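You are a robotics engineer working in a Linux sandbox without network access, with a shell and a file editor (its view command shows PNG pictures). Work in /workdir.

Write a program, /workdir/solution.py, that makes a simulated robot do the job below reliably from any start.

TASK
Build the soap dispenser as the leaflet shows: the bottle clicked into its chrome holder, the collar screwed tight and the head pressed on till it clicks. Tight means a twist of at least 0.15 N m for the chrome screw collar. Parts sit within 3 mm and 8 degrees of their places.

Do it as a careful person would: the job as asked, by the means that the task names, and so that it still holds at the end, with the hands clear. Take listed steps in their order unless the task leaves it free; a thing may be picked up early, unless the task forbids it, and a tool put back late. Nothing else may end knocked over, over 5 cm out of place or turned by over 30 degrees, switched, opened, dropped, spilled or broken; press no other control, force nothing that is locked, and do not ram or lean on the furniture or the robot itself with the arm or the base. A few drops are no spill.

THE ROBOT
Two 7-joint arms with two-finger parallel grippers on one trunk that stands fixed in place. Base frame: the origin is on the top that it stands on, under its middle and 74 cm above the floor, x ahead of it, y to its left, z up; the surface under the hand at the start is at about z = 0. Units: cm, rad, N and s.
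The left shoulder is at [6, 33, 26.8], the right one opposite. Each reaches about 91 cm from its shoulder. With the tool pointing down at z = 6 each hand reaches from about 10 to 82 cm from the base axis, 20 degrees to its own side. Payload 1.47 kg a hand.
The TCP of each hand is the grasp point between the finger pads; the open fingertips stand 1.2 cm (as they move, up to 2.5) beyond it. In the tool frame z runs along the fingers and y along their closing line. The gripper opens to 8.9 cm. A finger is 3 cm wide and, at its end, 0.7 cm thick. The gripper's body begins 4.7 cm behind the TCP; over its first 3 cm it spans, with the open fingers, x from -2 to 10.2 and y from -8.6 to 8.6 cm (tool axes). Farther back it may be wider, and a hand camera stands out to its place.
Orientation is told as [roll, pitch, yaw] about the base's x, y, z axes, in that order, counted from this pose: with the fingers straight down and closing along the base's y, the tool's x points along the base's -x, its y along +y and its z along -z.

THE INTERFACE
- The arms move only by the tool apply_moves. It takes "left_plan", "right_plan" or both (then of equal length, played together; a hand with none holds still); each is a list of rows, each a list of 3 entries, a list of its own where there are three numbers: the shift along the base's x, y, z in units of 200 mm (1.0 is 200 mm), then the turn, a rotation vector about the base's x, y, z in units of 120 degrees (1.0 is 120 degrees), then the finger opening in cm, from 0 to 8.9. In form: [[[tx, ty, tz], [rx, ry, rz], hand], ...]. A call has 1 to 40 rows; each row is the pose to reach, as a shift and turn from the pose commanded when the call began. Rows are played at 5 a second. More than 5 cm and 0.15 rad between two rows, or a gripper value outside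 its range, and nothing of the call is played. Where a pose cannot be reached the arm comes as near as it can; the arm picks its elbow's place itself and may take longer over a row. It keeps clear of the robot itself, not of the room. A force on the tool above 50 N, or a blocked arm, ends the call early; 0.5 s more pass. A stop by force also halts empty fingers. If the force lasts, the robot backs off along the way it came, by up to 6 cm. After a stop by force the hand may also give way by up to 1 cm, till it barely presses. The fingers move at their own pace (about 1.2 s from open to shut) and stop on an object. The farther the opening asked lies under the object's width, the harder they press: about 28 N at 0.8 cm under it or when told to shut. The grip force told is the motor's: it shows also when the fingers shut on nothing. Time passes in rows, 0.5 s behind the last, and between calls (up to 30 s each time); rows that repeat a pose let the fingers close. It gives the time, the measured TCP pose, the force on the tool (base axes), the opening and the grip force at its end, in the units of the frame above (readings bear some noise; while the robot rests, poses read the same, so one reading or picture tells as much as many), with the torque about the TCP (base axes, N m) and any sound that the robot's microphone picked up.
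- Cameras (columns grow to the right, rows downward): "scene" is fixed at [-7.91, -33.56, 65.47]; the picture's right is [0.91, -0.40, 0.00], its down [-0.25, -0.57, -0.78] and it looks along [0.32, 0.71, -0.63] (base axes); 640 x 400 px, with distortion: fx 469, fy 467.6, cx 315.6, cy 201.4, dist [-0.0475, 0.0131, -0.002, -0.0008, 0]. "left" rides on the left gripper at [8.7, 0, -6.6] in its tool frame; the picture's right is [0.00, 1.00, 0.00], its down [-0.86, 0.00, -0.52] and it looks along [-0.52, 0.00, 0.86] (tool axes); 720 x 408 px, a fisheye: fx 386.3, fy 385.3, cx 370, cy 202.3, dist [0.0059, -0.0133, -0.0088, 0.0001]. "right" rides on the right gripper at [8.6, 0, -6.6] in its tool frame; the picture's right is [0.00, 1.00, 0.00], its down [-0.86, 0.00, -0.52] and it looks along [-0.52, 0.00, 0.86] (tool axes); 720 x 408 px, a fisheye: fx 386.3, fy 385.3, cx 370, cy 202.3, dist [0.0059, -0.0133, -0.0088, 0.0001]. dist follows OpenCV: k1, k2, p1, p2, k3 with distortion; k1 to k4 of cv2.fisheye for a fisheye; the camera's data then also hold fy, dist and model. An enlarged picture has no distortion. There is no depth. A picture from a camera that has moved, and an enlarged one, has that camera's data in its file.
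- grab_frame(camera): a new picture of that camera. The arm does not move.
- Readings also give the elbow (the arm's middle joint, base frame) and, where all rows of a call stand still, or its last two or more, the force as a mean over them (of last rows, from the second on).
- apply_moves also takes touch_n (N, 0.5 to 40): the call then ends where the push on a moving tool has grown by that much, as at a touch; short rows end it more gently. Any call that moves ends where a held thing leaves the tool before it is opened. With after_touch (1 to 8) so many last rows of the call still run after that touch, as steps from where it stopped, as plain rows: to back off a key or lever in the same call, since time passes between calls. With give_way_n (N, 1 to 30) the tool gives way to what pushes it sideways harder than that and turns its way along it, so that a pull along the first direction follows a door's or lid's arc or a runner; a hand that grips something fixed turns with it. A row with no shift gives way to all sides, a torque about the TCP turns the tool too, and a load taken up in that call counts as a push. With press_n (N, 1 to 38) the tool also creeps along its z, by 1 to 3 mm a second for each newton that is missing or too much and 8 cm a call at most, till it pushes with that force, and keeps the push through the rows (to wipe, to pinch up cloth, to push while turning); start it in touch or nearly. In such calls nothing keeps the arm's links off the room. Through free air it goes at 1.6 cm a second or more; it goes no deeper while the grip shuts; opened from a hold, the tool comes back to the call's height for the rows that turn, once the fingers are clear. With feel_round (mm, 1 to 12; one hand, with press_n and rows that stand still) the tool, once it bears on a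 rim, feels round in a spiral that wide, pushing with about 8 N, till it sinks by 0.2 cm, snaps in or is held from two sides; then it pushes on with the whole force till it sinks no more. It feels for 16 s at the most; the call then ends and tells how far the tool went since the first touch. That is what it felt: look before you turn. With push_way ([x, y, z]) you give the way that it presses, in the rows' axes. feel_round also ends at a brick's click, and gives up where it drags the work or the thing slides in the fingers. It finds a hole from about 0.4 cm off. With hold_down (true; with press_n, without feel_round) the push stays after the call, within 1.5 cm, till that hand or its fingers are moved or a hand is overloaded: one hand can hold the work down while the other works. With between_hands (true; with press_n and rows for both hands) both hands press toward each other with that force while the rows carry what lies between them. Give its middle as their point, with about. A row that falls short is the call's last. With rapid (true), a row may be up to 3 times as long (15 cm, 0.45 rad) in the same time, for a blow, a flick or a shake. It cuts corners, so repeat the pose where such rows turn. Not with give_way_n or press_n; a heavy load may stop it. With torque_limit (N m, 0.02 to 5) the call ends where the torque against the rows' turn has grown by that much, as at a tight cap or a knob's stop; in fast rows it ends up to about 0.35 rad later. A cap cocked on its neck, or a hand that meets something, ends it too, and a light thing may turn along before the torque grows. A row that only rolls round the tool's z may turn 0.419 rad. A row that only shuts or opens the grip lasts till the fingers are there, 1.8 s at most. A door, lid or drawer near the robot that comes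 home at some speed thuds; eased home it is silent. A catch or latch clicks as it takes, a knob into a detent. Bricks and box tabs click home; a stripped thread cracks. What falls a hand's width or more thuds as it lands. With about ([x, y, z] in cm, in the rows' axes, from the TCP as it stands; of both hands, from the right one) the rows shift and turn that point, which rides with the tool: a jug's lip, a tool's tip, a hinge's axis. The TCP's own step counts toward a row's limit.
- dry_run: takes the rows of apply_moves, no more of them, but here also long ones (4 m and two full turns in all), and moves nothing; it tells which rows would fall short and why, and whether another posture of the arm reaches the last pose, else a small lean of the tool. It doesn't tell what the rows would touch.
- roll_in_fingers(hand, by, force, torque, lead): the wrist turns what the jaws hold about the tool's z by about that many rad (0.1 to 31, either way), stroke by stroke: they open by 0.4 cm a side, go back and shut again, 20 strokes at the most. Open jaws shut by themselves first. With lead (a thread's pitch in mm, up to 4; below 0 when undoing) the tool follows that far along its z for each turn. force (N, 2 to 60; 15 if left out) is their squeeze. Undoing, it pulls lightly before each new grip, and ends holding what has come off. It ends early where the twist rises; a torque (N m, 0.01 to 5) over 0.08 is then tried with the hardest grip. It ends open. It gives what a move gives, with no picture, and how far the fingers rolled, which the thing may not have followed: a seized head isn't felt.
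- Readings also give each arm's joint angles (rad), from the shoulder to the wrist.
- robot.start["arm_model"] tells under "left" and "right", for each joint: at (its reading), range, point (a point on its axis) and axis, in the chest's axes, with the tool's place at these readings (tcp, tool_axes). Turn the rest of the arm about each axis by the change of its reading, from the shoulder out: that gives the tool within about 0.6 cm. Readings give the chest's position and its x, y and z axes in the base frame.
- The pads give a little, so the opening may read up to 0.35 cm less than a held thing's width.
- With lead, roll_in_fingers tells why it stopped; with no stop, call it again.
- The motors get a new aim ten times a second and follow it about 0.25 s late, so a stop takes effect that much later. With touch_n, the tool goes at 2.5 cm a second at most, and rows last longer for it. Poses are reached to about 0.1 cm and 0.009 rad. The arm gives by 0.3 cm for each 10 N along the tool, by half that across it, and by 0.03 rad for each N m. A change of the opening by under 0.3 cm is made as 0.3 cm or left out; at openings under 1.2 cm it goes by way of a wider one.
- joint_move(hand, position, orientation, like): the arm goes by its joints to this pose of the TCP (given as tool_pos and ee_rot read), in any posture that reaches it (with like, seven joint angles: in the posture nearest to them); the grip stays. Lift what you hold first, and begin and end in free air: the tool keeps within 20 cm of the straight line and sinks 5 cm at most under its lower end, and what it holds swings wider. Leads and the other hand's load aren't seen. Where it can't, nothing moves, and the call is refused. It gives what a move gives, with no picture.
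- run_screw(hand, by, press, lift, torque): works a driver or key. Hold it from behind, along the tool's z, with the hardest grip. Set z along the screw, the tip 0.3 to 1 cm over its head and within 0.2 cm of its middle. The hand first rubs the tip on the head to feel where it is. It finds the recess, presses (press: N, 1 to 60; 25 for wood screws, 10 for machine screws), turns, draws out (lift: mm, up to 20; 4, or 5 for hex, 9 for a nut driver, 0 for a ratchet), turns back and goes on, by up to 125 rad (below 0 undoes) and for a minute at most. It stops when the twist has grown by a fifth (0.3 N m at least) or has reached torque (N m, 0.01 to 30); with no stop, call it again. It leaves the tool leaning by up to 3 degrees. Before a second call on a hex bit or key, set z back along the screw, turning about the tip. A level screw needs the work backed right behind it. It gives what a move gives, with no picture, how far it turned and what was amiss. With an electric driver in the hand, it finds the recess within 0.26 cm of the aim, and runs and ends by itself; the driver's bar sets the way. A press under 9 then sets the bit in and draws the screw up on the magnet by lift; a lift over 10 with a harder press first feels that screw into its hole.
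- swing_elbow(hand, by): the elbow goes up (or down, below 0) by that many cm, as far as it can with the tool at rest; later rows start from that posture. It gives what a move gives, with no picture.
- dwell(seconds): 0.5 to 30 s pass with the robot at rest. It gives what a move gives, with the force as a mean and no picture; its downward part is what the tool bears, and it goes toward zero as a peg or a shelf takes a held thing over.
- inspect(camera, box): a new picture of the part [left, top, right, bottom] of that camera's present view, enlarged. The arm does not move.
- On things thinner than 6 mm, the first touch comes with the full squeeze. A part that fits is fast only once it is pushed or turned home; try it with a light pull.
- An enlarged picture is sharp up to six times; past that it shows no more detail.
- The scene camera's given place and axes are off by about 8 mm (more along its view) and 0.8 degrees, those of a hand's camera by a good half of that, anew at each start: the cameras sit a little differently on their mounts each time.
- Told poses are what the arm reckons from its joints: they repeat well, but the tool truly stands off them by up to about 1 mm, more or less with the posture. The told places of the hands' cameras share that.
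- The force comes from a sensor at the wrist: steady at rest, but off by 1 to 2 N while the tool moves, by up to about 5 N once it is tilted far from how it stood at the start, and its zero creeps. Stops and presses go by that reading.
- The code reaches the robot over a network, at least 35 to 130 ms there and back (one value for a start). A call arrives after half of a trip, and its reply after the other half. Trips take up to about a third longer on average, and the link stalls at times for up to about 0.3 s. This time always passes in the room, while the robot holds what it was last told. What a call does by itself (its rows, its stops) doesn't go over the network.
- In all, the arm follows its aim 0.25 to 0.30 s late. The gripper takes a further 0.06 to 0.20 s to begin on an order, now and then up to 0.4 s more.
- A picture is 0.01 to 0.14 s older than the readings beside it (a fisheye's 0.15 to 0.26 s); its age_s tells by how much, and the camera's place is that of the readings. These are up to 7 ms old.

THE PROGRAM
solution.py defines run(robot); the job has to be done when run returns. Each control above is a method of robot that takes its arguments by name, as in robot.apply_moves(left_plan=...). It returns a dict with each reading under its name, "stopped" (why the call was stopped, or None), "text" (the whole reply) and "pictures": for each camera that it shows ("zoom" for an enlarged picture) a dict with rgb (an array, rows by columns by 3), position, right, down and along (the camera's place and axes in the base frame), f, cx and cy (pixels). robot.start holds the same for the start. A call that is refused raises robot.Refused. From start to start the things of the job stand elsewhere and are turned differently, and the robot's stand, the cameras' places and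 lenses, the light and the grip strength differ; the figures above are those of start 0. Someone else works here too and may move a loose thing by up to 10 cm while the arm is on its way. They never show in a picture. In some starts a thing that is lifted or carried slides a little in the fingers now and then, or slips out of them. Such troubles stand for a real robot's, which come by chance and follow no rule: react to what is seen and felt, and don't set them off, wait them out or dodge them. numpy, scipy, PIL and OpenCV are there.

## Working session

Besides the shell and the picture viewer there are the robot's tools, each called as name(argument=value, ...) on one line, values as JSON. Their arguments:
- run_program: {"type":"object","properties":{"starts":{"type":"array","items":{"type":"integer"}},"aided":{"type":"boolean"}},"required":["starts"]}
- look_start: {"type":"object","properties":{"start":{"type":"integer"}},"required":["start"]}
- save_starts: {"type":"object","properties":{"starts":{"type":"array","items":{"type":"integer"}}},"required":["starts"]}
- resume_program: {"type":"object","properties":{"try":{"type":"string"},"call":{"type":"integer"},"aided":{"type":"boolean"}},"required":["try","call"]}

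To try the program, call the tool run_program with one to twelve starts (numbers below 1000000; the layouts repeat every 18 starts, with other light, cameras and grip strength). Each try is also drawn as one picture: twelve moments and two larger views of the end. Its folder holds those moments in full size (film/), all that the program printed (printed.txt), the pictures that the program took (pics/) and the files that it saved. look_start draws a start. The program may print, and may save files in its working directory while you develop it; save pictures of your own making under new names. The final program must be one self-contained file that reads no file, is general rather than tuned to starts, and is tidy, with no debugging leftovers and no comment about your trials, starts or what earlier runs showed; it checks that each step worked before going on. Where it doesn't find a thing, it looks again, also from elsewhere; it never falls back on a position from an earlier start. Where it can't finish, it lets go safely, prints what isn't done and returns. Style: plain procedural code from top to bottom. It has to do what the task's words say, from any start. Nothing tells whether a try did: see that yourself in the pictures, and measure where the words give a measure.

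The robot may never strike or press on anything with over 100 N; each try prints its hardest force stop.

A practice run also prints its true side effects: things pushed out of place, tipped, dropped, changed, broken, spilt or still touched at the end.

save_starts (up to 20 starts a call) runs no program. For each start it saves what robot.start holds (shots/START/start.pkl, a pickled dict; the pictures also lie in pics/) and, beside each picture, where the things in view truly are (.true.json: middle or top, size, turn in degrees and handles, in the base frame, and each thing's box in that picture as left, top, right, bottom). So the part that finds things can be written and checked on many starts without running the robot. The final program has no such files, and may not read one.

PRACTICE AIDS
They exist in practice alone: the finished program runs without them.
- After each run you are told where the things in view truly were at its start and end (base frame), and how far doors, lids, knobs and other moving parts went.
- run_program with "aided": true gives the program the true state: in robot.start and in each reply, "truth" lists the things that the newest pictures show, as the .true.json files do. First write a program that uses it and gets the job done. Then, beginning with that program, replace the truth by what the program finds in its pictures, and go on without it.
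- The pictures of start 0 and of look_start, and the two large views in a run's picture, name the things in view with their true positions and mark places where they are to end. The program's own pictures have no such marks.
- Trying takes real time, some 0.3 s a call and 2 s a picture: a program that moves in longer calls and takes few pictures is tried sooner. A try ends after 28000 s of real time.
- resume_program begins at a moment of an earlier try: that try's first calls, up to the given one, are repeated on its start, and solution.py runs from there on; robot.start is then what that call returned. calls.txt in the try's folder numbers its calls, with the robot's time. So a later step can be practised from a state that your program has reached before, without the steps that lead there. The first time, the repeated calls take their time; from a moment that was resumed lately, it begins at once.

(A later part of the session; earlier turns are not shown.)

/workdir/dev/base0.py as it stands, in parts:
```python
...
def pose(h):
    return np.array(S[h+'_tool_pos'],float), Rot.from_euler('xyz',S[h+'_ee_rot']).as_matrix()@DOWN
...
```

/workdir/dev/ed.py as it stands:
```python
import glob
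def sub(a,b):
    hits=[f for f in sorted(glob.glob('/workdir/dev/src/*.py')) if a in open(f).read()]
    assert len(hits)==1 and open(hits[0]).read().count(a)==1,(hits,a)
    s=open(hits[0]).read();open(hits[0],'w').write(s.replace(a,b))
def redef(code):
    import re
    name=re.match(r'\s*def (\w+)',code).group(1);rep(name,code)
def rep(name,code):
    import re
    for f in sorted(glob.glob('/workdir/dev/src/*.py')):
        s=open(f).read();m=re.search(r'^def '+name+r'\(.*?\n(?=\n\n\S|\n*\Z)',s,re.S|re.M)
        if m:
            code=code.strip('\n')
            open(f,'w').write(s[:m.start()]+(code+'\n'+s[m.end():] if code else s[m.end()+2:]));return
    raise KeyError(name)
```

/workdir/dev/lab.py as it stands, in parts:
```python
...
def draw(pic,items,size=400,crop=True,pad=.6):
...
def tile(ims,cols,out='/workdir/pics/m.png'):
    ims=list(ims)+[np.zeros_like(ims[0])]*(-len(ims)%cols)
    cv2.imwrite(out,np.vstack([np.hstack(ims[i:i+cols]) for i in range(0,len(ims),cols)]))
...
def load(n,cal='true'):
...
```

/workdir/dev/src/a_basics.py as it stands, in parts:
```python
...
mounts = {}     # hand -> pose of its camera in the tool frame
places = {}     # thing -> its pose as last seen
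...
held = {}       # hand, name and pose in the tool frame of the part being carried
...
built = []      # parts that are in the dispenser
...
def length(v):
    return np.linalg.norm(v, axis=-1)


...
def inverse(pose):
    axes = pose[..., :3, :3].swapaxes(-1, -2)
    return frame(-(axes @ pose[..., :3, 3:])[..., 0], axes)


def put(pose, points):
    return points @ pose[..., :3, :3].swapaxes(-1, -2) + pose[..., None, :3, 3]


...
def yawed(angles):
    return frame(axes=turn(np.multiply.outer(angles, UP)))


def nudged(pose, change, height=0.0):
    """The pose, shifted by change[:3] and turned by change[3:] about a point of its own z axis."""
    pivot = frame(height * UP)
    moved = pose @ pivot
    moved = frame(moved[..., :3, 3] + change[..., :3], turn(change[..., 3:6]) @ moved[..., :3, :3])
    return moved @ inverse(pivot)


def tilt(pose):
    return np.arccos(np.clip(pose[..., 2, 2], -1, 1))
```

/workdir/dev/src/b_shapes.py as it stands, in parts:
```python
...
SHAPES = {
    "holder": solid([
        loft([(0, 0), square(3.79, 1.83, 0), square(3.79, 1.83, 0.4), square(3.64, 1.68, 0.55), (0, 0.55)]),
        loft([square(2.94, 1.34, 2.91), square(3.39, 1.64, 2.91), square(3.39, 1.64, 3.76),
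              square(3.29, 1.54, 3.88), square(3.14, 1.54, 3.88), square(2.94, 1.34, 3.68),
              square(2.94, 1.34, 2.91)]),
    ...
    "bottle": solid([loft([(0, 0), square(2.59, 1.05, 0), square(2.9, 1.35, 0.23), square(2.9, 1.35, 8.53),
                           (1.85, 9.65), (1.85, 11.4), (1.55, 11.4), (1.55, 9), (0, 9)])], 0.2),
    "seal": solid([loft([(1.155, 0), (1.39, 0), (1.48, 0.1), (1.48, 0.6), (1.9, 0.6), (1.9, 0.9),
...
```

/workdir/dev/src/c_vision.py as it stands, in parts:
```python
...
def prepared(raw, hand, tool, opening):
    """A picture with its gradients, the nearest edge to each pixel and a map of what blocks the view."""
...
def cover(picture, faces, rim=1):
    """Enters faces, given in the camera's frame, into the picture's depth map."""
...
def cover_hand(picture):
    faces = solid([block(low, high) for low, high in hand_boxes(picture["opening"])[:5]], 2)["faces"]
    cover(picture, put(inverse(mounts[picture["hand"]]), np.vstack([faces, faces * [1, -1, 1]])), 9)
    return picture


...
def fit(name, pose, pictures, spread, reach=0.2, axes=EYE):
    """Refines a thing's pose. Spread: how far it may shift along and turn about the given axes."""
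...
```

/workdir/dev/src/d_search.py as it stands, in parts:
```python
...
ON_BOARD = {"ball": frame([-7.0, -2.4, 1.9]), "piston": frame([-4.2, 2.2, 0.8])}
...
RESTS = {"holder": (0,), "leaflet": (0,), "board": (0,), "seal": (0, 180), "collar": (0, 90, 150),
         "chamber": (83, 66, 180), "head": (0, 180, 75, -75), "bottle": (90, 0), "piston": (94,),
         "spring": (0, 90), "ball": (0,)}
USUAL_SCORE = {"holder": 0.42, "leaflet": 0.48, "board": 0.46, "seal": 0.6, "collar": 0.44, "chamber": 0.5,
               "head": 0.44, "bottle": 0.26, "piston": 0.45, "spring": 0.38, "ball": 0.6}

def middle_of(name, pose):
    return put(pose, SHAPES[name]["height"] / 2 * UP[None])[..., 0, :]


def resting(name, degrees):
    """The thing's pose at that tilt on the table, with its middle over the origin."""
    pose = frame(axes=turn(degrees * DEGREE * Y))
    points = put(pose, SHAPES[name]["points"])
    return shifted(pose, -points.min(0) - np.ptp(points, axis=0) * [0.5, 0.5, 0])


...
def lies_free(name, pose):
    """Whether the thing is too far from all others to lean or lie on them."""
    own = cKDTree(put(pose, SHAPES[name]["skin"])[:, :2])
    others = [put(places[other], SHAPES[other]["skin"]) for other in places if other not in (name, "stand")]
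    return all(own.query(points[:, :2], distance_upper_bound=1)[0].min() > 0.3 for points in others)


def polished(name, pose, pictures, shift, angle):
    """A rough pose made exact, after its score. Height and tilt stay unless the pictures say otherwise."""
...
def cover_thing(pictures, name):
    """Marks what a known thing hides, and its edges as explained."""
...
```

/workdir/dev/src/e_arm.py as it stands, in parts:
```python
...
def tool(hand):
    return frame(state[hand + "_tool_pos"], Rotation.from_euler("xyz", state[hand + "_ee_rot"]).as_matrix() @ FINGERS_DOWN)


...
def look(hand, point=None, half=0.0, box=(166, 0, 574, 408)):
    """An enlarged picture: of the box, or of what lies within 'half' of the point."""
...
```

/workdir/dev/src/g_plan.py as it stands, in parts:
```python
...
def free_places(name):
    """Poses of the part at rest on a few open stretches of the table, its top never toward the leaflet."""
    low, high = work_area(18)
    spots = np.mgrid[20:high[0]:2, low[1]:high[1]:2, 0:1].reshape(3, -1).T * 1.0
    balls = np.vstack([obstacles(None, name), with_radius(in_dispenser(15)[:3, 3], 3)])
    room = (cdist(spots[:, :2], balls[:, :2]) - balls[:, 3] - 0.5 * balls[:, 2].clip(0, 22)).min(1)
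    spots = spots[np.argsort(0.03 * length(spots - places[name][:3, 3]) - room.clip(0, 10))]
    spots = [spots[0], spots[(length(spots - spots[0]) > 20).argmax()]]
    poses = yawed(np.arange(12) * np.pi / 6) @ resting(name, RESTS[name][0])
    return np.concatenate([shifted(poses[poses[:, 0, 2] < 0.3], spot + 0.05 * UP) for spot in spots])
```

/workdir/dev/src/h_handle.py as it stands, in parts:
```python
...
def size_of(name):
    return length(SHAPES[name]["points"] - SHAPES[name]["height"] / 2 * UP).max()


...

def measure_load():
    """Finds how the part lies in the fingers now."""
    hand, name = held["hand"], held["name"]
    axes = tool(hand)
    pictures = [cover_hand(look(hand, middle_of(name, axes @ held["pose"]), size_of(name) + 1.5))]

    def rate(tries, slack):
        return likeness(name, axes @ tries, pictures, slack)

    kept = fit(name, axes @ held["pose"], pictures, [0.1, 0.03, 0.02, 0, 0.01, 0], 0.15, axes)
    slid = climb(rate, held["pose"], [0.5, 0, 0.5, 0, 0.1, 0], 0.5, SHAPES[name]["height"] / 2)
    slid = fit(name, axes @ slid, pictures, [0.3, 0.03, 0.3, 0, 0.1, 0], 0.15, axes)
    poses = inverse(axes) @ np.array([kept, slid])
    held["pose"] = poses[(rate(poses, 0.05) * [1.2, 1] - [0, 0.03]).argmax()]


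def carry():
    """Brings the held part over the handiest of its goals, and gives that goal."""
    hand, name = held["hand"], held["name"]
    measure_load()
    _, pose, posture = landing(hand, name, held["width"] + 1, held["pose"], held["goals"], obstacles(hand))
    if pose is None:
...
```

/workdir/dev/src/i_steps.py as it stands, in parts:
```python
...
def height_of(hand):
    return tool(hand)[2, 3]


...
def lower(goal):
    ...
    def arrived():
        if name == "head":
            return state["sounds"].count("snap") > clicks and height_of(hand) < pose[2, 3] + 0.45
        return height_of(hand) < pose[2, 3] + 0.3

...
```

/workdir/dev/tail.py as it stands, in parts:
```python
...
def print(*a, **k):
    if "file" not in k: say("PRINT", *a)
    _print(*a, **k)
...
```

```bash
cd /workdir; grep -v '\]   \.' runs/030_start13/log.txt | cut -c1-230 | head -48; tail -1 runs/030_start13/log.txt
```

```text
[17] fit_mount left 0.47 (0s)
[30] fit_mount right 0.55 (0s)
[30] survey 
      holder at [ 29.86 -19.09   1.94] tilt 0.0
      leaflet at [ 63.27 -11.66  13.25] tilt 0.0 | TRUE [63.2, -11.5, 13.3] tilt 0 yaw -86.0 (call 4) err [ 0.07 -0.16 -0.05]
      board at [ 31.87 -38.84   4.4 ] tilt 0.0 | TRUE [32.0, -39.0, 4.4] tilt 0 yaw -90.0 (call 22) err [-0.13  0.16  0.  ]
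      seal at [ 44.76 -19.13   0.45] tilt 0.0 | TRUE [45.0, -19.1, 0.5] tilt 0 yaw 166.0 (call 30) err [-0.24 -0.03 -0.05]
      collar at [37.33 12.18  1.7 ] tilt 0.0 | TRUE [37.5, 12.3, 1.7] tilt 0 yaw 46.0 (call 30) err [-0.17 -0.12 -0.  ]
      chamber at [ 40.81 -53.78   1.05] tilt 83.0 | TRUE [40.9, -53.8, 1.0] tilt 83 yaw 88.0 (call 30) err [-0.09  0.02  0.05]
      head at [ 19.87 -35.78   1.4 ] tilt 0.0 | TRUE [20.0, -35.8, 1.4] tilt 0 yaw -1.0 (call 30) err [-0.13  0.02 -0.  ]
      bottle at [ 43.79 -32.48   2.89] tilt 90.0 | TRUE [43.9, -32.4, 2.9] tilt 90 yaw -80.0 (call 30) err [-0.11 -0.08 -0.01]
      piston at [ 34.05 -34.63   4.2 ] tilt 0.0 | TRUE [34.2, -34.8, 4.2] tilt 0 yaw -90.0 (call 30) err [-0.15  0.17 -0.  ]
      spring at [ 15.39 -16.17   1.25] tilt 0.0 | TRUE [15.5, -16.1, 1.3] tilt 0 yaw 60.0 (call 30) err [-0.11 -0.07 -0.05]
      ball at [ 29.43 -31.85   2.45] tilt 0.0 | TRUE [29.6, -32.0, 2.5] tilt 0 yaw -90.0 (call 30) err [-0.17  0.15 -0.05]
      bags 333 (37s)
[40] plan_grasp bottle goalz 0.6 right pitch 60 width 5.8 merit 1.64 at [ 44.64 -33.59   3.89] way [0. 0. 8.] (2s)
[46] find_near score 0.41 bottle at [ 43.82 -32.32   2.89] tilt 90.0 | TRUE [43.9, -32.4, 2.9] tilt 90 yaw -80.0 (call 46) err [-0.08  0.08 -0.01] (1s)
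[51] close_in bottle True last score [0.51] (1s)
[55] measure_load scores [0.4  0.43] in tool [-0.77 -0.01  1.5 ] bottle at [ 43.72 -32.26  11.05] tilt 90.1 | TRUE [43.8, -32.3, 11.0] tilt 90 yaw -62.0 (call 55) err [-0.08  0.04  0.05] (0s)
[62] aim score [0.51] spot [ 29.84 -19.2    0.  ] holder at [ 29.84 -19.2    1.82] tilt 0.0 (1s)
[64] measure_load scores [0.43 0.5 ] in tool [-0.78 -0.01  1.5 ] bottle at [ 30.02 -19.09  13.59] tilt 0.1 | TRUE [30.0, -19.1, 13.7] tilt 0 yaw 90.0 (call 64) err [ 0.02  0.01 -0.11] (0s)
[76] lower bottle True bottom [ 29.94 -19.11   0.65] (0s)
[86] see_on_dispenser score [0.41] bottle at [ 29.98 -19.03   6.25] tilt 0.6 | TRUE [30.0, -19.0, 6.3] tilt 0 yaw 89.0 (call 86) err [-0.02 -0.03 -0.05] (0s)
[101] press_on top 11.87 sounds ['snap'] (0s)
[101] build_in ===== bottle DONE t=164.9 real=205 sounds ['snap'] (42s)
[111] plan_grasp seal goalz 11.7 right pitch 0 width 3.8 merit 2.03 at [ 44.76 -19.13   2.8 ] way [0. 0. 8.] (1s)
[117] find_near score 0.65 seal at [ 44.89 -19.09   0.45] tilt 0.0 | TRUE [45.0, -19.1, 0.5] tilt 0 yaw 166.0 (call 117) err [-0.11  0.01 -0.05] (0s)
[119] MOVED seal [45.0, -19.1, 0.5] -> [42.1, -25.0, 0.5] since call 118
[122] close_in seal False last score [0.] (1s)
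[133] plan_grasp seal goalz 11.7 right pitch 0 width 3.8 merit 2.03 at [ 44.89 -19.09   2.8 ] way [0. 0. 8.] (1s)
[138] find_near score 0.55 seal at [ 42.1  -24.98   0.45] tilt 0.0 | TRUE [42.1, -25.0, 0.5] tilt 0 yaw 162.0 (call 138) err [-0.    0.02 -0.05] (0s)
[138] close_in seal False last score [0.55] (1s)
[148] plan_grasp seal goalz 11.7 right pitch 0 width 3.8 merit 2.03 at [ 42.1  -24.98   2.8 ] way [0. 0. 8.] (1s)
[153] find_near score 0.64 seal at [ 41.96 -25.     0.45] tilt 0.0 | TRUE [42.1, -25.0, 0.5] tilt 0 yaw 162.0 (call 153) err [-0.14  0.   -0.05] (0s)
[158] close_in seal True last score [0.52] (1s)
[162] measure_load scores [0.5 0.5] in tool [0.1 0.  2.3] seal at [ 42.09 -24.96   8.58] tilt 0.2 | TRUE [42.1, -24.9, 8.6] tilt 0 yaw 162.0 (call 162) err [-0.01 -0.06 -0.02] (0s)
[168] aim score [0.35] spot [ 29.92 -19.15   0.  ] holder at [ 29.92 -19.15   1.69] tilt 0.0 (0s)
[170] measure_load scores [0.5 0.5] in tool [0.11 0.   2.3 ] seal at [ 29.79 -19.19  16.34] tilt 0.2 | TRUE [29.8, -19.2, 16.3] tilt 0 yaw 177.0 (call 170) err [-0.01  0.01  0.04] (0s)
[174] lower seal True bottom [ 29.95 -19.14  11.84] (0s)
[183] see_on_dispenser score [0.55] seal at [ 29.89 -19.15  12.13] tilt 3.9 | TRUE [29.9, -19.1, 12.2] tilt 3 yaw 177.0 (call 183) err [-0.01 -0.05 -0.07] (0s)
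[206] press_on top 12.19 sounds ['snap'] (0s)
[206] build_in ===== seal DONE t=266.6 real=353 sounds ['snap'] (7s)
[216] plan_grasp chamber goalz 6.0 right pitch 70 width 2.22 merit 1.42 at [ 37.86 -54.82   3.16] way [0. 0. 8.] (1s)
[222] find_near score 0.68 chamber at [ 40.86 -53.79   1.05] tilt 83.0 | TRUE [40.9, -53.8, 1.0] tilt 83 yaw 88.0 (call 222) err [-0.04  0.01  0.05] (1s)
[227] close_in chamber True last score [0.48] (2s)
[231] measure_load scores [0.43 0.44] in tool [-2.55 -0.01  2.75] chamber at [ 40.89 -53.8    9.04] tilt 83.4 | TRUE [41.0, -53.8, 9.0] tilt 83 yaw 88.0 (call 231) err [-0.11  0.    0.04] (0s)
[238] aim score [0.53] spot [ 30.   -18.95   0.  ] seal at [ 30.   -18.95  11.71] tilt 0.0 | TRUE [30.0, -19.0, 11.8] tilt 0 yaw 178.0 (call 238) err [-0.    0.05 -0.09] (0s)
[240] measure_load scores [0.52 0.56] in tool [-2.55 -0.01  2.76] chamber at [ 29.8  -19.23  21.41] tilt 0.2 | TRUE [29.8, -19.2, 21.4] tilt 1 yaw -27.0 (call 240) err [-0.   -0.03  0.01] (0s)
[440] END cpu 172 real 869
```

```bash
cd /workdir; grep -v '\]   \.' runs/030_start8/log.txt | cut -c1-230 | sed -n 16,30p; grep -A28 -m1 '\] aim' runs/030_start8/log.txt | cut -c1-170
```

```text
[39] plan_grasp bottle goalz 0.6 left pitch 60 width 5.8 merit 1.64 at [33.76 36.51  3.89] way [0. 0. 8.] (1s)
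[45] find_near score 0.33 bottle at [33.66 34.98  2.89] tilt 90.0 | TRUE [33.7, 35.0, 2.9] tilt 90 yaw 59.0 (call 45) err [-0.04 -0.02 -0.01] (1s)
[50] close_in bottle True last score [0.42] (2s)
[54] measure_load scores [0.39 0.39] in tool [-0.72 -0.    1.54] bottle at [33.7  35.02 10.88] tilt 89.8 | TRUE [33.8, 35.1, 10.9] tilt 90 yaw -112.0 (call 54) err [-0.1  -0.08 -0.02] (0s)
[61] aim score [0.46] spot [29.95 21.11  0.  ] holder at [29.95 21.11  1.86] tilt 0.0 (1s)
[63] measure_load scores [0.33 0.41] in tool [-0.7  -0.    1.53] bottle at [29.89 21.05 13.56] tilt 0.6 | TRUE [30.0, 21.0, 13.2] tilt 0 yaw -90.0 (call 63) err [-0.11  0.05  0.36] (0s)
[148] lower bottle False bottom [29.95 21.19  1.07] (0s)
[153] aim score [0.48] spot [29.98 21.1   0.  ] holder at [29.98 21.1   1.84] tilt 0.0 (0s)
[155] measure_load scores [0.3  0.41] in tool [-0.88 -0.    2.29] bottle at [29.93 21.72 13.04] tilt 6.1 | TRUE [29.9, 21.0, 13.2] tilt 0 yaw -90.0 (call 155) err [ 0.03  0.72 -0.16] (0s)
[240] lower bottle False bottom [29.99 21.39  3.34] (0s)
[245] aim score [0.46] spot [29.92 21.04  0.  ] holder at [29.92 21.04  1.83] tilt 0.0 (0s)
[247] measure_load scores [0.45 0.46] in tool [-0.86 -0.    2.3 ] bottle at [30.02 21.14 13.59] tilt 0.3 | TRUE [30.0, 20.5, 13.8] tilt 7 yaw -90.0 (call 247) err [ 0.02  0.64 -0.21] (0s)
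[332] lower bottle False bottom [29.96 21.32  3.38] (0s)
[333] PRINT Trying again: the bottle does not go in
[335] measure_load scores [0.43 0.43] in tool [-0.84  0.    2.3 ] bottle at [29.89 20.97 13.64] tilt 0.1 | TRUE [29.9, 20.3, 13.8] tilt 7 yaw -90.0 (call 335) err [-0.01  0.67 -0.16] (0s)
[61] aim score [0.46] spot [29.95 21.11  0.  ] holder at [29.95 21.11  1.86] tilt 0.0 (1s)
[62]   . glide/move/play l [29.9, 20.08, 14.94] F [-0.5, -0.1, -2.5] Mz -0.05 o 5.79 27.9   
[63] measure_load scores [0.33 0.41] in tool [-0.7  -0.    1.53] bottle at [29.89 21.05 13.56] tilt 0.6 | TRUE [30.0, 21.0, 13.2] tilt 0 yaw -90.0 (call 63) err [-0.11  0
[64]   . lower/move/play l [29.96, 20.18, 12.5] F [-0.2, -0.1, -2.5] Mz -0.02 o 5.79 27.6 {'touch_n': 4}  
[65]   . lower/move/play l [29.96, 20.2, 11.84] F [-0.1, 0.1, -2.4] Mz 0.0 o 5.79 28.1 {'touch_n': 4}  
[66]   . lower/move/play l [29.99, 20.14, 11.36] F [0.0, 0.0, -2.5] Mz 0.0 o 5.79 27.6 {'touch_n': 4}  
[67]   . lower/move/play l [29.93, 20.16, 8.16] F [-0.1, -0.1, -0.1] Mz -0.02 o 5.79 27.7 {'touch_n': 3} stopped in row 29 (left hand): TOUCH as  
[68]   . lower/press/play l [29.93, 20.15, 8.16] F [-0.2, 0.2, 0.3] Mz -0.02 o 5.79 27.9 {'press_n': 3}  
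[69]   . lower/press/play l [29.96, 20.11, 8.14] F [-0.6, 0.5, 7.2] Mz 0.01 o 5.79 27.9 {'press_n': 8}  
[70]   . lower/press/play l [29.97, 20.1, 8.15] F [-0.4, 0.2, 4.0] Mz -0.02 o 5.79 27.3 {'press_n': 8}  
[71]   . lower/press/play l [29.92, 20.17, 8.16] F [0.1, -0.1, -0.5] Mz -0.03 o 5.79 27.7 {'press_n': 3}  
[72]   . lower/move/play l [29.91, 20.17, 8.65] F [-0.4, 0.0, -2.4] Mz -0.04 o 5.79 27.6   
[73]   . lower/move/play l [29.92, 20.19, 8.41] F [-0.2, 0.1, -2.3] Mz -0.01 o 5.79 26.9   
[74]   . lower/move/play l [29.98, 20.13, 8.16] F [0.2, -0.4, 0.0] Mz -0.05 o 5.79 27.9 {'touch_n': 3} stopped in row 5 (left hand): TOUCH as w 
[75]   . lower/press/play l [29.98, 20.11, 8.16] F [0.1, 0.0, 0.3] Mz -0.04 o 5.79 27.7 {'press_n': 3}  
[76]   . lower/press/play l [29.98, 20.11, 8.14] F [0.1, -0.3, 6.8] Mz 0.01 o 5.79 27.8 {'press_n': 8}  
[77]   . lower/press/play l [29.98, 20.1, 8.15] F [-0.5, 0.3, 3.9] Mz -0.04 o 5.79 28.1 {'press_n': 8}  
[78]   . lower/press/play l [29.96, 20.14, 8.16] F [1.0, -0.8, -0.1] Mz -0.06 o 5.79 28.0 {'press_n': 3}  
[79]   . lower/move/play l [29.94, 20.2, 8.67] F [0.1, -0.4, -2.5] Mz 0.03 o 5.79 27.7   
[80]   . lower/move/play l [29.93, 20.03, 8.38] F [0.1, 0.2, -1.8] Mz 0.01 o 5.79 27.1   
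[81]   . lower/move/play l [30.0, 20.07, 8.15] F [-0.6, 0.4, 0.3] Mz -0.04 o 5.79 28.0 {'touch_n': 3} stopped in row 4 (left hand): TOUCH as w 
[82]   . lower/press/play l [29.98, 20.08, 8.15] F [0.1, 0.7, 0.3] Mz 0.01 o 5.79 27.3 {'press_n': 3}  
[83]   . lower/press/play l [29.99, 20.07, 8.14] F [-0.5, 0.7, 4.1] Mz -0.01 o 5.79 27.3 {'press_n': 8}  
[84]   . lower/press/play l [30.0, 20.07, 8.14] F [-0.6, 0.8, 3.9] Mz 0.0 o 5.79 28.1 {'press_n': 8}  
[85]   . lower/press/play l [29.99, 20.08, 8.15] F [-0.5, 0.3, 0.4] Mz -0.03 o 5.79 27.6 {'press_n': 3}  
[86]   . lower/move/play l [29.95, 20.14, 8.63] F [-0.5, 0.4, -2.7] Mz -0.05 o 5.79 27.4   
[87]   . lower/move/play l [30.05, 20.2, 8.43] F [-0.5, 0.2, -2.0] Mz -0.04 o 5.79 27.0   
[88]   . lower/move/play l [30.03, 20.21, 8.35] F [-0.2, 0.1, -2.5] Mz -0.01 o 5.79 27.7 {'touch_n': 3} stopped in row 1 (left hand): TOUCH as w 
[89]   . lower/press/play l [30.01, 20.19, 8.15] F [-0.7, 0.1, 0.0] Mz -0.06 o 5.79 27.4 {'press_n': 3}  
```

```bash
cd /workdir; cat >> dev/lab.py <<'EOF'
_runs={}
def shots(run):
    if run not in _runs:
        if len(_runs)>3: _runs.clear()
        _runs[run]=pickle.load(open(f'/workdir/runs/{run}/shots.pkl','rb'))
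    return _runs[run]
def restore(s):
    for g,k in ((places,'places'),(held,'held'),(mounts,'mounts'),(state,'state'),(taken,'taken'),(openings,'openings')): g.clear();g.update(s[k])
    built[:]=s['built']
def pic_of(s):
    return prepared(dict(rgb=cv2.imdecode(s['png'],1),f=s['f'],cx=s['cx'],cy=s['cy']),s['hand'],s['tool'],s['opening'])
def shot(run,n):
    s=[s for s in shots(run) if s['n']<=n][-1];restore(s);return s,pic_of(s)
def close2(run,n,name):
    S=[s for s in shots(run) if s['n']<=n][-2:];restore(S[-1]);P=[]
    for s in S:
        p=cover_hand(pic_of(s))
        if held: cover(p, put(inverse(mounts[s['hand']]) @ held["pose"], SHAPES[held["name"]]["faces"]), 15)
        P.append(p)
    for other in set(places)-{name,held.get('name')}: cover_thing(P,other)
    return S[-1],P
EOF
cat > /tmp/t.py <<'EOF'
exec(open('/workdir/dev/lab.py').read())
ims=[]
for n in (54,63,247):
    s,p=shot('030_start8',n);cover_hand(p);ims.append(draw(p,[(SHAPES['bottle'],p['tool']@held['pose'])],520,crop=False))
n=[s['n'] for s in shots('030_start13') if len(s['built'])==3 and 'close_pictures' in s['who']][1]
s,P=close2('030_start13',n,'ball')
for p in P: ims.append(draw(p,[(SHAPES['ball'],places['ball'])],520,pad=2))
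sc,T=polished('ball',places['ball'],P,.3,.1);print(n,sc,T[:3,3])
ims.append(draw(P[1],[(SHAPES['ball'],T)],520,pad=2))
tile(ims,3)
EOF
python /tmp/t.py
```

```text
283 0.3088612531125545 [ 29.61  -31.898   1.865]
```

View /workdir/pics/m.png

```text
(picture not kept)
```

```bash
cd /workdir; python - <<'EOF'
exec(open('/workdir/dev/ed.py').read())
sub("(1.55, 11.4), (1.55, 9), (0, 9)])], 0.2)","(1.55, 11.4), (1.55, 9.6), (0, 9.6)])], 0.2)")
redef('''
def measure_load():
    """Finds how the part lies in the fingers now: it may have slid or swung between the pads."""
    hand, name, before = held["hand"], held["name"], held["pose"]
    axes = tool(hand)
    pictures = [cover_hand(look(hand, middle_of(name, axes @ before), size_of(name) + 1.5))]

    def rate(tries, slack):
        slide = length(middle_of(name, tries) - middle_of(name, before))
        swing = length((tries - before)[:, :3, 2])
        return likeness(name, axes @ tries, pictures, slack) - 0.06 * np.sqrt(slide + 5 * swing)

    def exact(pose, spread):
        return inverse(axes) @ fit(name, axes @ pose, pictures, spread, 0.08, axes)

    changes = np.mgrid[-1.5:1.55:0.1, 0:1, -0.8:1.55:0.1, 0:1, -0.35:0.36:0.05, 0:1].reshape(6, -1).T
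    tries = nudged(before, changes, SHAPES[name]["height"] / 2)
    tries = [exact(pose, [0.1, 0.03, 0.1, 0, 0.02, 0]) for pose in tries[np.argsort(-rate(tries, 0.08))[:16:2]]]
    tries = np.array([exact(before, [0.1, 0.03, 0.02, 0, 0.005, 0])] + tries)
    held["pose"] = tries[rate(tries, 0.025).argmax()]
''')
sub('''    own = cKDTree(put(pose, SHAPES[name]["skin"])[:, :2])
''','''    if name in ON_BOARD and name not in taken:
        return True
    own = cKDTree(put(pose, SHAPES[name]["skin"])[:, :2])
''')
sub('"spring": 0.38, "ball": 0.6}','"spring": 0.38, "ball": 0.3}')
sub('''    poses = yawed(np.arange(12) * np.pi / 6) @ resting(name, RESTS[name][0])
''','''    poses = yawed(np.arange(12) * np.pi / 6) @ resting(name, RESTS[name][0])
    if RESTS[name][0]:
        poses = np.concatenate([poses, poses @ yawed(np.pi)])
''')
sub('return height_of(hand) < pose[2, 3] + 0.3','return height_of(hand) < pose[2, 3] + (1.5 if name == "bottle" else 0.3)')
EOF
cat > /tmp/t.py <<'EOF'
exec(open('/workdir/dev/lab.py').read())
L=likeness
def likeness(*a):
    global last;last=L(*a);return last
for run in ('030_start8','030_start13'):
  for s in shots(run):
    if 'measure_load' in s['who'] and s['n']<336:
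        s,p=shot(run,s['n']);look=lambda *a:p;t=time.time();measure_load();nm=held['name'];T=p['tool']@held['pose'];tr=s['truth'][nm]
        print(s['n'],nm,last.round(2),(middle_of(nm,T)-tr['centre']).round(2),np.degrees(tilt(T)).round(1),tr['tilt'],round(time.time()-t,1))
EOF
python /tmp/t.py; grep -v '\]   \.' runs/030_start13/log.txt | cut -c1-200 | sed -n 49,54p;  sed -n '/^\[171\]/,/^\[206\]/p' runs/030_start13/log.txt | cut -c1-150
```

```text
54 bottle [0.28 0.38 0.36 0.38 0.28 0.3  0.34 0.35 0.35] [-0.1  -0.14 -0.28] 87.4 90 0.2
63 bottle [0.14 0.44 0.44 0.35 0.38 0.45 0.43 0.3  0.34] [-0.1  -0.05 -0.06] 0.1 0 0.2
155 bottle [0.21 0.42 0.44 0.37 0.35 0.33 0.33 0.41 0.31] [ 0.03  0.16 -0.16] 0.2 0 0.2
247 bottle [0.32 0.41 0.39 0.37 0.29 0.3  0.35 0.32 0.34] [ 0.02  0.1  -0.21] 6.0 7 0.2
335 bottle [0.31 0.42 0.37 0.33 0.35 0.31 0.27 0.34 0.38] [-0.01  0.13 -0.18] 5.7 7 0.2
55 bottle [0.23 0.34 0.38 0.3  0.31 0.31 0.24 0.34 0.34] [-0.09  0.05 -0.14] 87.8 90 0.2
64 bottle [0.27 0.34 0.34 0.37 0.36 0.31 0.31 0.32 0.3 ] [ 0.02 -0.25 -0.05] 2.5 0 0.2
162 seal [0.49 0.49 0.49 0.48 0.49 0.5  0.5  0.49 0.39] [-0.03 -0.06 -0.04] 0.4 0 0.2
170 seal [0.51 0.51 0.51 0.5  0.5  0.5  0.46 0.51 0.39] [-0.01  0.01  0.04] 0.2 0 0.2
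231 chamber [0.37 0.42 0.43 0.36 0.25 0.43 0.32 0.3  0.43] [-0.08  0.01 -0.07] 82.5 83 0.2
240 chamber [0.4  0.49 0.33 0.48 0.41 0.41 0.37 0.49 0.37] [-0.07  0.04 -0.02] 1.0 1 0.2
[244] lower chamber True bottom [ 30.   -18.92   6.21] (0s)
[254] see_on_dispenser score [0.38] chamber at [ 30.1  -19.1    6.89] tilt 0.8 | TRUE [30.0, -19.0, 7.0] tilt 0 yaw -30.0 (call 254) err [ 0.1  -0.1  -0.11] (0s)
[266] press_on top 12.46 sounds ['snap'] (0s)
[266] build_in ===== chamber DONE t=343.9 real=469 sounds ['snap'] (5s)
[276] plan_grasp ball goalz 12.5 left pitch 0 width 1.1 merit 1.93 at [ 29.43 -31.85   4.48] way [0. 0. 8.] (3s)
[283] find_near score 0.41 ball at [ 29.57 -32.01   0.81] tilt 2.0 | TRUE [29.6, -32.0, 2.5] tilt 0 yaw -90.0 (call 283) err [-0.03 -0.01 -1.69] (0s)
[171]   . lower/move/play r [29.79, -19.2, 16.08] F [-0.4, 0.1, 0.4] Mz -0.01 o 3.71 16.3 {'touch_n': 4}  
[172]   . lower/move/play r [29.79, -19.2, 15.49] F [-0.3, 0.0, 0.7] Mz -0.01 o 3.71 16.5 {'touch_n': 4}  
[173]   . lower/move/play r [29.89, -19.24, 15.08] F [-0.2, 0.1, 0.6] Mz 0.0 o 3.71 16.0 {'touch_n': 4}  
[174]   . lower/move/play r [29.82, -19.21, 14.58] F [-0.3, 0.0, 0.7] Mz 0.0 o 3.71 16.3 {'touch_n': 3}  
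[174] lower seal True bottom [ 29.95 -19.14  11.84] (0s)
[175]   . let_go/grip/play r [29.82, -19.21, 14.58] F [-0.4, 0.0, 0.8] Mz 0.0 o 4.25 0.0   
[176]   . let_go/grip/play r [29.82, -19.21, 14.57] F [-0.6, 0.0, 0.7] Mz 0.0 o 4.75 0.2   
[177]   . glide/move/play r [29.81, -19.17, 18.62] F [-0.6, 0.4, 0.3] Mz -0.01 o 4.75 0.2   
[178]   . go/grip/play r [29.81, -19.17, 18.61] F [-0.6, 0.5, 0.2] Mz -0.01 o 1.94 0.1   
[179]   . go/go_to_any/travel r [29.91, -19.17, 18.94] F [-0.1, 0.0, 0.4] Mz -0.01 o 1.94 0.0   
[182]   . glide/move/play r [23.89, -21.17, 18.92] F [-0.3, -0.3, 0.1] Mz 0.0 o 1.94 0.1   
[183] see_on_dispenser score [0.55] seal at [ 29.89 -19.15  12.13] tilt 3.9 | TRUE [29.9, -19.1, 12.2] tilt 3 yaw 177.0 (call 183) err [-0.01 -0.05 -0
[184]   . glide/move/play r [29.95, -19.13, 18.97] F [-0.4, 0.3, 0.1] Mz 0.0 o 1.94 0.1   
[185]   . come_down/move/play r [29.84, -19.18, 16.71] F [-0.2, 0.0, 0.4] Mz 0.0 o 1.94 0.1 {'touch_n': 4}  
[186]   . come_down/move/play r [29.84, -19.19, 16.18] F [-0.7, 0.0, 0.0] Mz 0.0 o 1.94 0.1 {'touch_n': 4}  
[187]   . come_down/move/play r [29.87, -19.17, 15.71] F [0.0, 0.0, 0.5] Mz -0.01 o 1.94 0.1 {'touch_n': 4}  
[188]   . press_on/move/play r [29.92, -19.15, 15.24] F [-0.9, -0.1, 0.7] Mz 0.0 o 1.94 0.1 {'touch_n': 3} stopped in row 7 (right hand): TOUCH as  
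[189]   . press_on/press/play r [29.94, -19.15, 15.23] F [-1.8, 0.3, 3.1] Mz -0.02 o 1.94 0.0 {'press_n': 3}  
[190]   . press_on/press/play r [29.97, -19.14, 15.03] F [-2.1, -0.2, 6.8] Mz 0.01 o 1.94 0.1 {'press_n': 8}  
[191]   . press_on/press/play r [30.01, -19.1, 14.72] F [-1.5, 0.3, 11.8] Mz -0.01 o 1.94 0.4 {'press_n': 13}  
[192]   . press_on/press/play r [30.02, -19.1, 14.71] F [-0.1, 1.1, 16.2] Mz -0.02 o 1.94 0.9 {'press_n': 18}  
[193]   . press_on/press/play r [30.0, -19.07, 14.7] F [-1.7, 0.1, 24.2] Mz 0.0 o 2.02 1.3 {'press_n': 23}  
[194]   . press_on/press/play r [29.99, -19.06, 14.7] F [-0.4, 0.1, 27.1] Mz 0.0 o 2.05 2.8 {'press_n': 28}  
[195]   . press_on/press/play r [30.02, -19.08, 14.69] F [-1.1, 1.4, 32.6] Mz -0.04 o 2.09 2.4 {'press_n': 33}  
[196]   . press_on/press/play r [29.99, -19.04, 14.68] F [-0.4, 1.4, 37.0] Mz -0.01 o 1.58 4.0 {'press_n': 38}  
[197]   . press_on/press/play r [29.99, -19.06, 14.62] F [-3.6, -2.8, 41.7] Mz 0.0 o 2.09 5.6 {'press_n': 38}  
[198]   . press_on/press/play r [29.99, -19.06, 14.65] F [-0.1, -0.4, 33.7] Mz -0.01 o 1.87 3.1 {'press_n': 33}  
[199]   . press_on/press/play r [29.99, -19.07, 14.66] F [3.3, 2.0, 26.5] Mz 0.0 o 1.84 2.1 {'press_n': 28}  
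[200]   . press_on/press/play r [30.0, -19.06, 14.66] F [1.8, 0.8, 22.2] Mz -0.01 o 1.8 1.6 {'press_n': 23}  
[201]   . press_on/press/play r [30.02, -19.08, 14.67] F [0.5, 1.0, 19.0] Mz -0.01 o 1.76 1.0 {'press_n': 18}  
[202]   . press_on/press/play r [30.0, -19.06, 14.69] F [1.4, 2.3, 13.2] Mz -0.11 o 1.76 0.1 {'press_n': 13}  
[203]   . press_on/press/play r [29.99, -19.06, 14.7] F [2.8, 1.5, 7.9] Mz 0.0 o 1.73 0.0 {'press_n': 8}  
[204]   . press_on/press/play r [29.85, -19.11, 14.73] F [0.3, 0.5, 3.8] Mz -0.01 o 1.69 0.0 {'press_n': 3}  
[205]   . glide/move/play r [29.77, -19.2, 16.24] F [-0.6, 0.2, 0.0] Mz 0.0 o 2.02 0.0  stopped in row 3 (right hand): the held thing left the tool; t
[206]   . glide/move/play r [29.86, -19.17, 18.94] F [0.0, 0.0, 0.0] Mz 0.0 o 2.02 0.0   
```

```bash
cd /workdir; python - <<'EOF'
exec(open('/workdir/dev/ed.py').read())
sub("(1.55, 11.4), (1.55, 9.6), (0, 9.6)])], 0.2)","(1.55, 11.4), (0, 7)])], 0.2)")
EOF
cat > /tmp/t2.py <<'EOF'
exec(open('/workdir/dev/lab.py').read())
ims=[]
for r,n in (('030_start8',54),('030_start13',64)):
    s,p=shot(r,n);ims.append(draw(p,[(SHAPES['bottle'],p['tool']@held['pose'])],900,pad=.56))
tile(ims,2)
EOF
python /tmp/t2.py; python /tmp/t.py | grep bottle
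```

```text
54 bottle [0.27 0.43 0.36 0.39 0.41 0.3  0.34 0.37 0.3 ] [-0.1  -0.14 -0.27] 87.5 90 0.2
63 bottle [0.16 0.41 0.4  0.35 0.36 0.4  0.45 0.34 0.35] [-0.1   0.26 -0.19] 2.7 0 0.2
155 bottle [0.2  0.41 0.4  0.38 0.34 0.42 0.38 0.41 0.31] [ 0.03  0.19 -0.15] 0.1 0 0.2
247 bottle [0.39 0.39 0.43 0.34 0.33 0.3  0.32 0.36 0.31] [ 0.02  0.34 -0.17] 3.6 7 0.2
335 bottle [0.39 0.38 0.42 0.43 0.32 0.31 0.38 0.32 0.33] [-0.01  0.67 -0.16] 0.1 7 0.2
55 bottle [0.25 0.25 0.38 0.38 0.39 0.38 0.35 0.35 0.34] [-0.18  0.17  0.08] 90.2 90 0.2
64 bottle [0.25 0.44 0.4  0.38 0.43 0.4  0.34 0.34 0.37] [ 0.02 -0.29 -0.1 ] 2.3 0 0.2
```

View /workdir/pics/m.png

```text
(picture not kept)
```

```bash
cd /workdir; for z in 8.35 8.25 8.15; do sed -i -E "s/square\(2.9, 1.35, 8\.[0-9]+\)/square(2.9, 1.35, $z)/" dev/src/b_shapes.py; echo $z; python /tmp/t.py | grep bottle; done
```

```text
8.35
54 bottle [0.34 0.36 0.4  0.35 0.34 0.36 0.31 0.3  0.4 ] [-0.08  0.02  0.23] 92.0 90 0.2
63 bottle [0.17 0.48 0.38 0.37 0.34 0.37 0.36 0.32 0.32] [-0.1   0.04 -0.07] 1.0 0 0.2
155 bottle [0.18 0.48 0.38 0.38 0.41 0.33 0.34 0.49 0.36] [ 0.03  0.16 -0.05] 0.3 0 0.2
247 bottle [0.34 0.45 0.36 0.4  0.41 0.35 0.41 0.34 0.3 ] [ 0.03  0.09 -0.07] 6.3 7 0.2
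335 bottle [0.33 0.41 0.36 0.38 0.34 0.34 0.35 0.4  0.29] [-0.03  0.54 -0.57] 1.1 7 0.2
55 bottle [0.28 0.41 0.34 0.26 0.38 0.24 0.35 0.39 0.34] [ 0.01 -0.09  0.3 ] 93.1 90 0.2
64 bottle [0.28 0.38 0.42 0.42 0.29 0.34 0.4  0.45 0.26] [ 0.03 -0.16 -0.  ] 1.7 0 0.2
8.25
54 bottle [0.35 0.38 0.37 0.35 0.37 0.39 0.32 0.38 0.33] [-0.1  -0.04  0.01] 90.0 90 0.2
63 bottle [0.14 0.44 0.34 0.3  0.38 0.42 0.34 0.36 0.34] [-0.1  -0.01 -0.06] 0.5 0 0.2
155 bottle [0.22 0.44 0.44 0.34 0.39 0.37 0.38 0.33 0.33] [ 0.04  0.14 -0.05] 0.2 0 0.2
247 bottle [0.33 0.39 0.37 0.43 0.33 0.34 0.39 0.34 0.33] [ 0.03  0.21 -0.19] 5.5 7 0.2
335 bottle [0.32 0.35 0.38 0.34 0.34 0.34 0.35 0.32 0.36] [-0.01  0.61 -0.14] 0.6 7 0.2
55 bottle [0.32 0.39 0.37 0.41 0.37 0.36 0.36 0.37 0.31] [-0.07  0.04 -0.22] 87.9 90 0.2
64 bottle [0.3  0.4  0.4  0.41 0.39 0.36 0.38 0.36 0.38] [ 0.02 -0.22 -0.02] 2.3 0 0.2
8.15
54 bottle [0.32 0.37 0.36 0.34 0.3  0.36 0.29 0.32 0.36] [-0.09 -0.14 -0.29] 87.3 90 0.2
63 bottle [0.17 0.44 0.41 0.37 0.33 0.32 0.34 0.38 0.34] [-0.1  -0.07 -0.05] 0.1 0 0.2
155 bottle [0.23 0.41 0.4  0.36 0.35 0.33 0.4  0.35 0.33] [ 0.03  0.12 -0.05] 0.1 0 0.2
247 bottle [0.31 0.41 0.39 0.32 0.29 0.32 0.39 0.34 0.39] [ 0.03  0.46 -0.29] 2.9 7 0.2
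335 bottle [0.32 0.41 0.33 0.34 0.31 0.34 0.29 0.32 0.34] [-0.01  0.48 -0.25] 2.7 7 0.2
55 bottle [0.26 0.41 0.41 0.36 0.34 0.36 0.36 0.36 0.24] [-0.07  0.04 -0.24] 87.7 90 0.2
64 bottle [0.29 0.44 0.4  0.39 0.39 0.36 0.4  0.24 0.33] [ 0.03 -0.49 -0.4 ] 5.2 0 0.2
```

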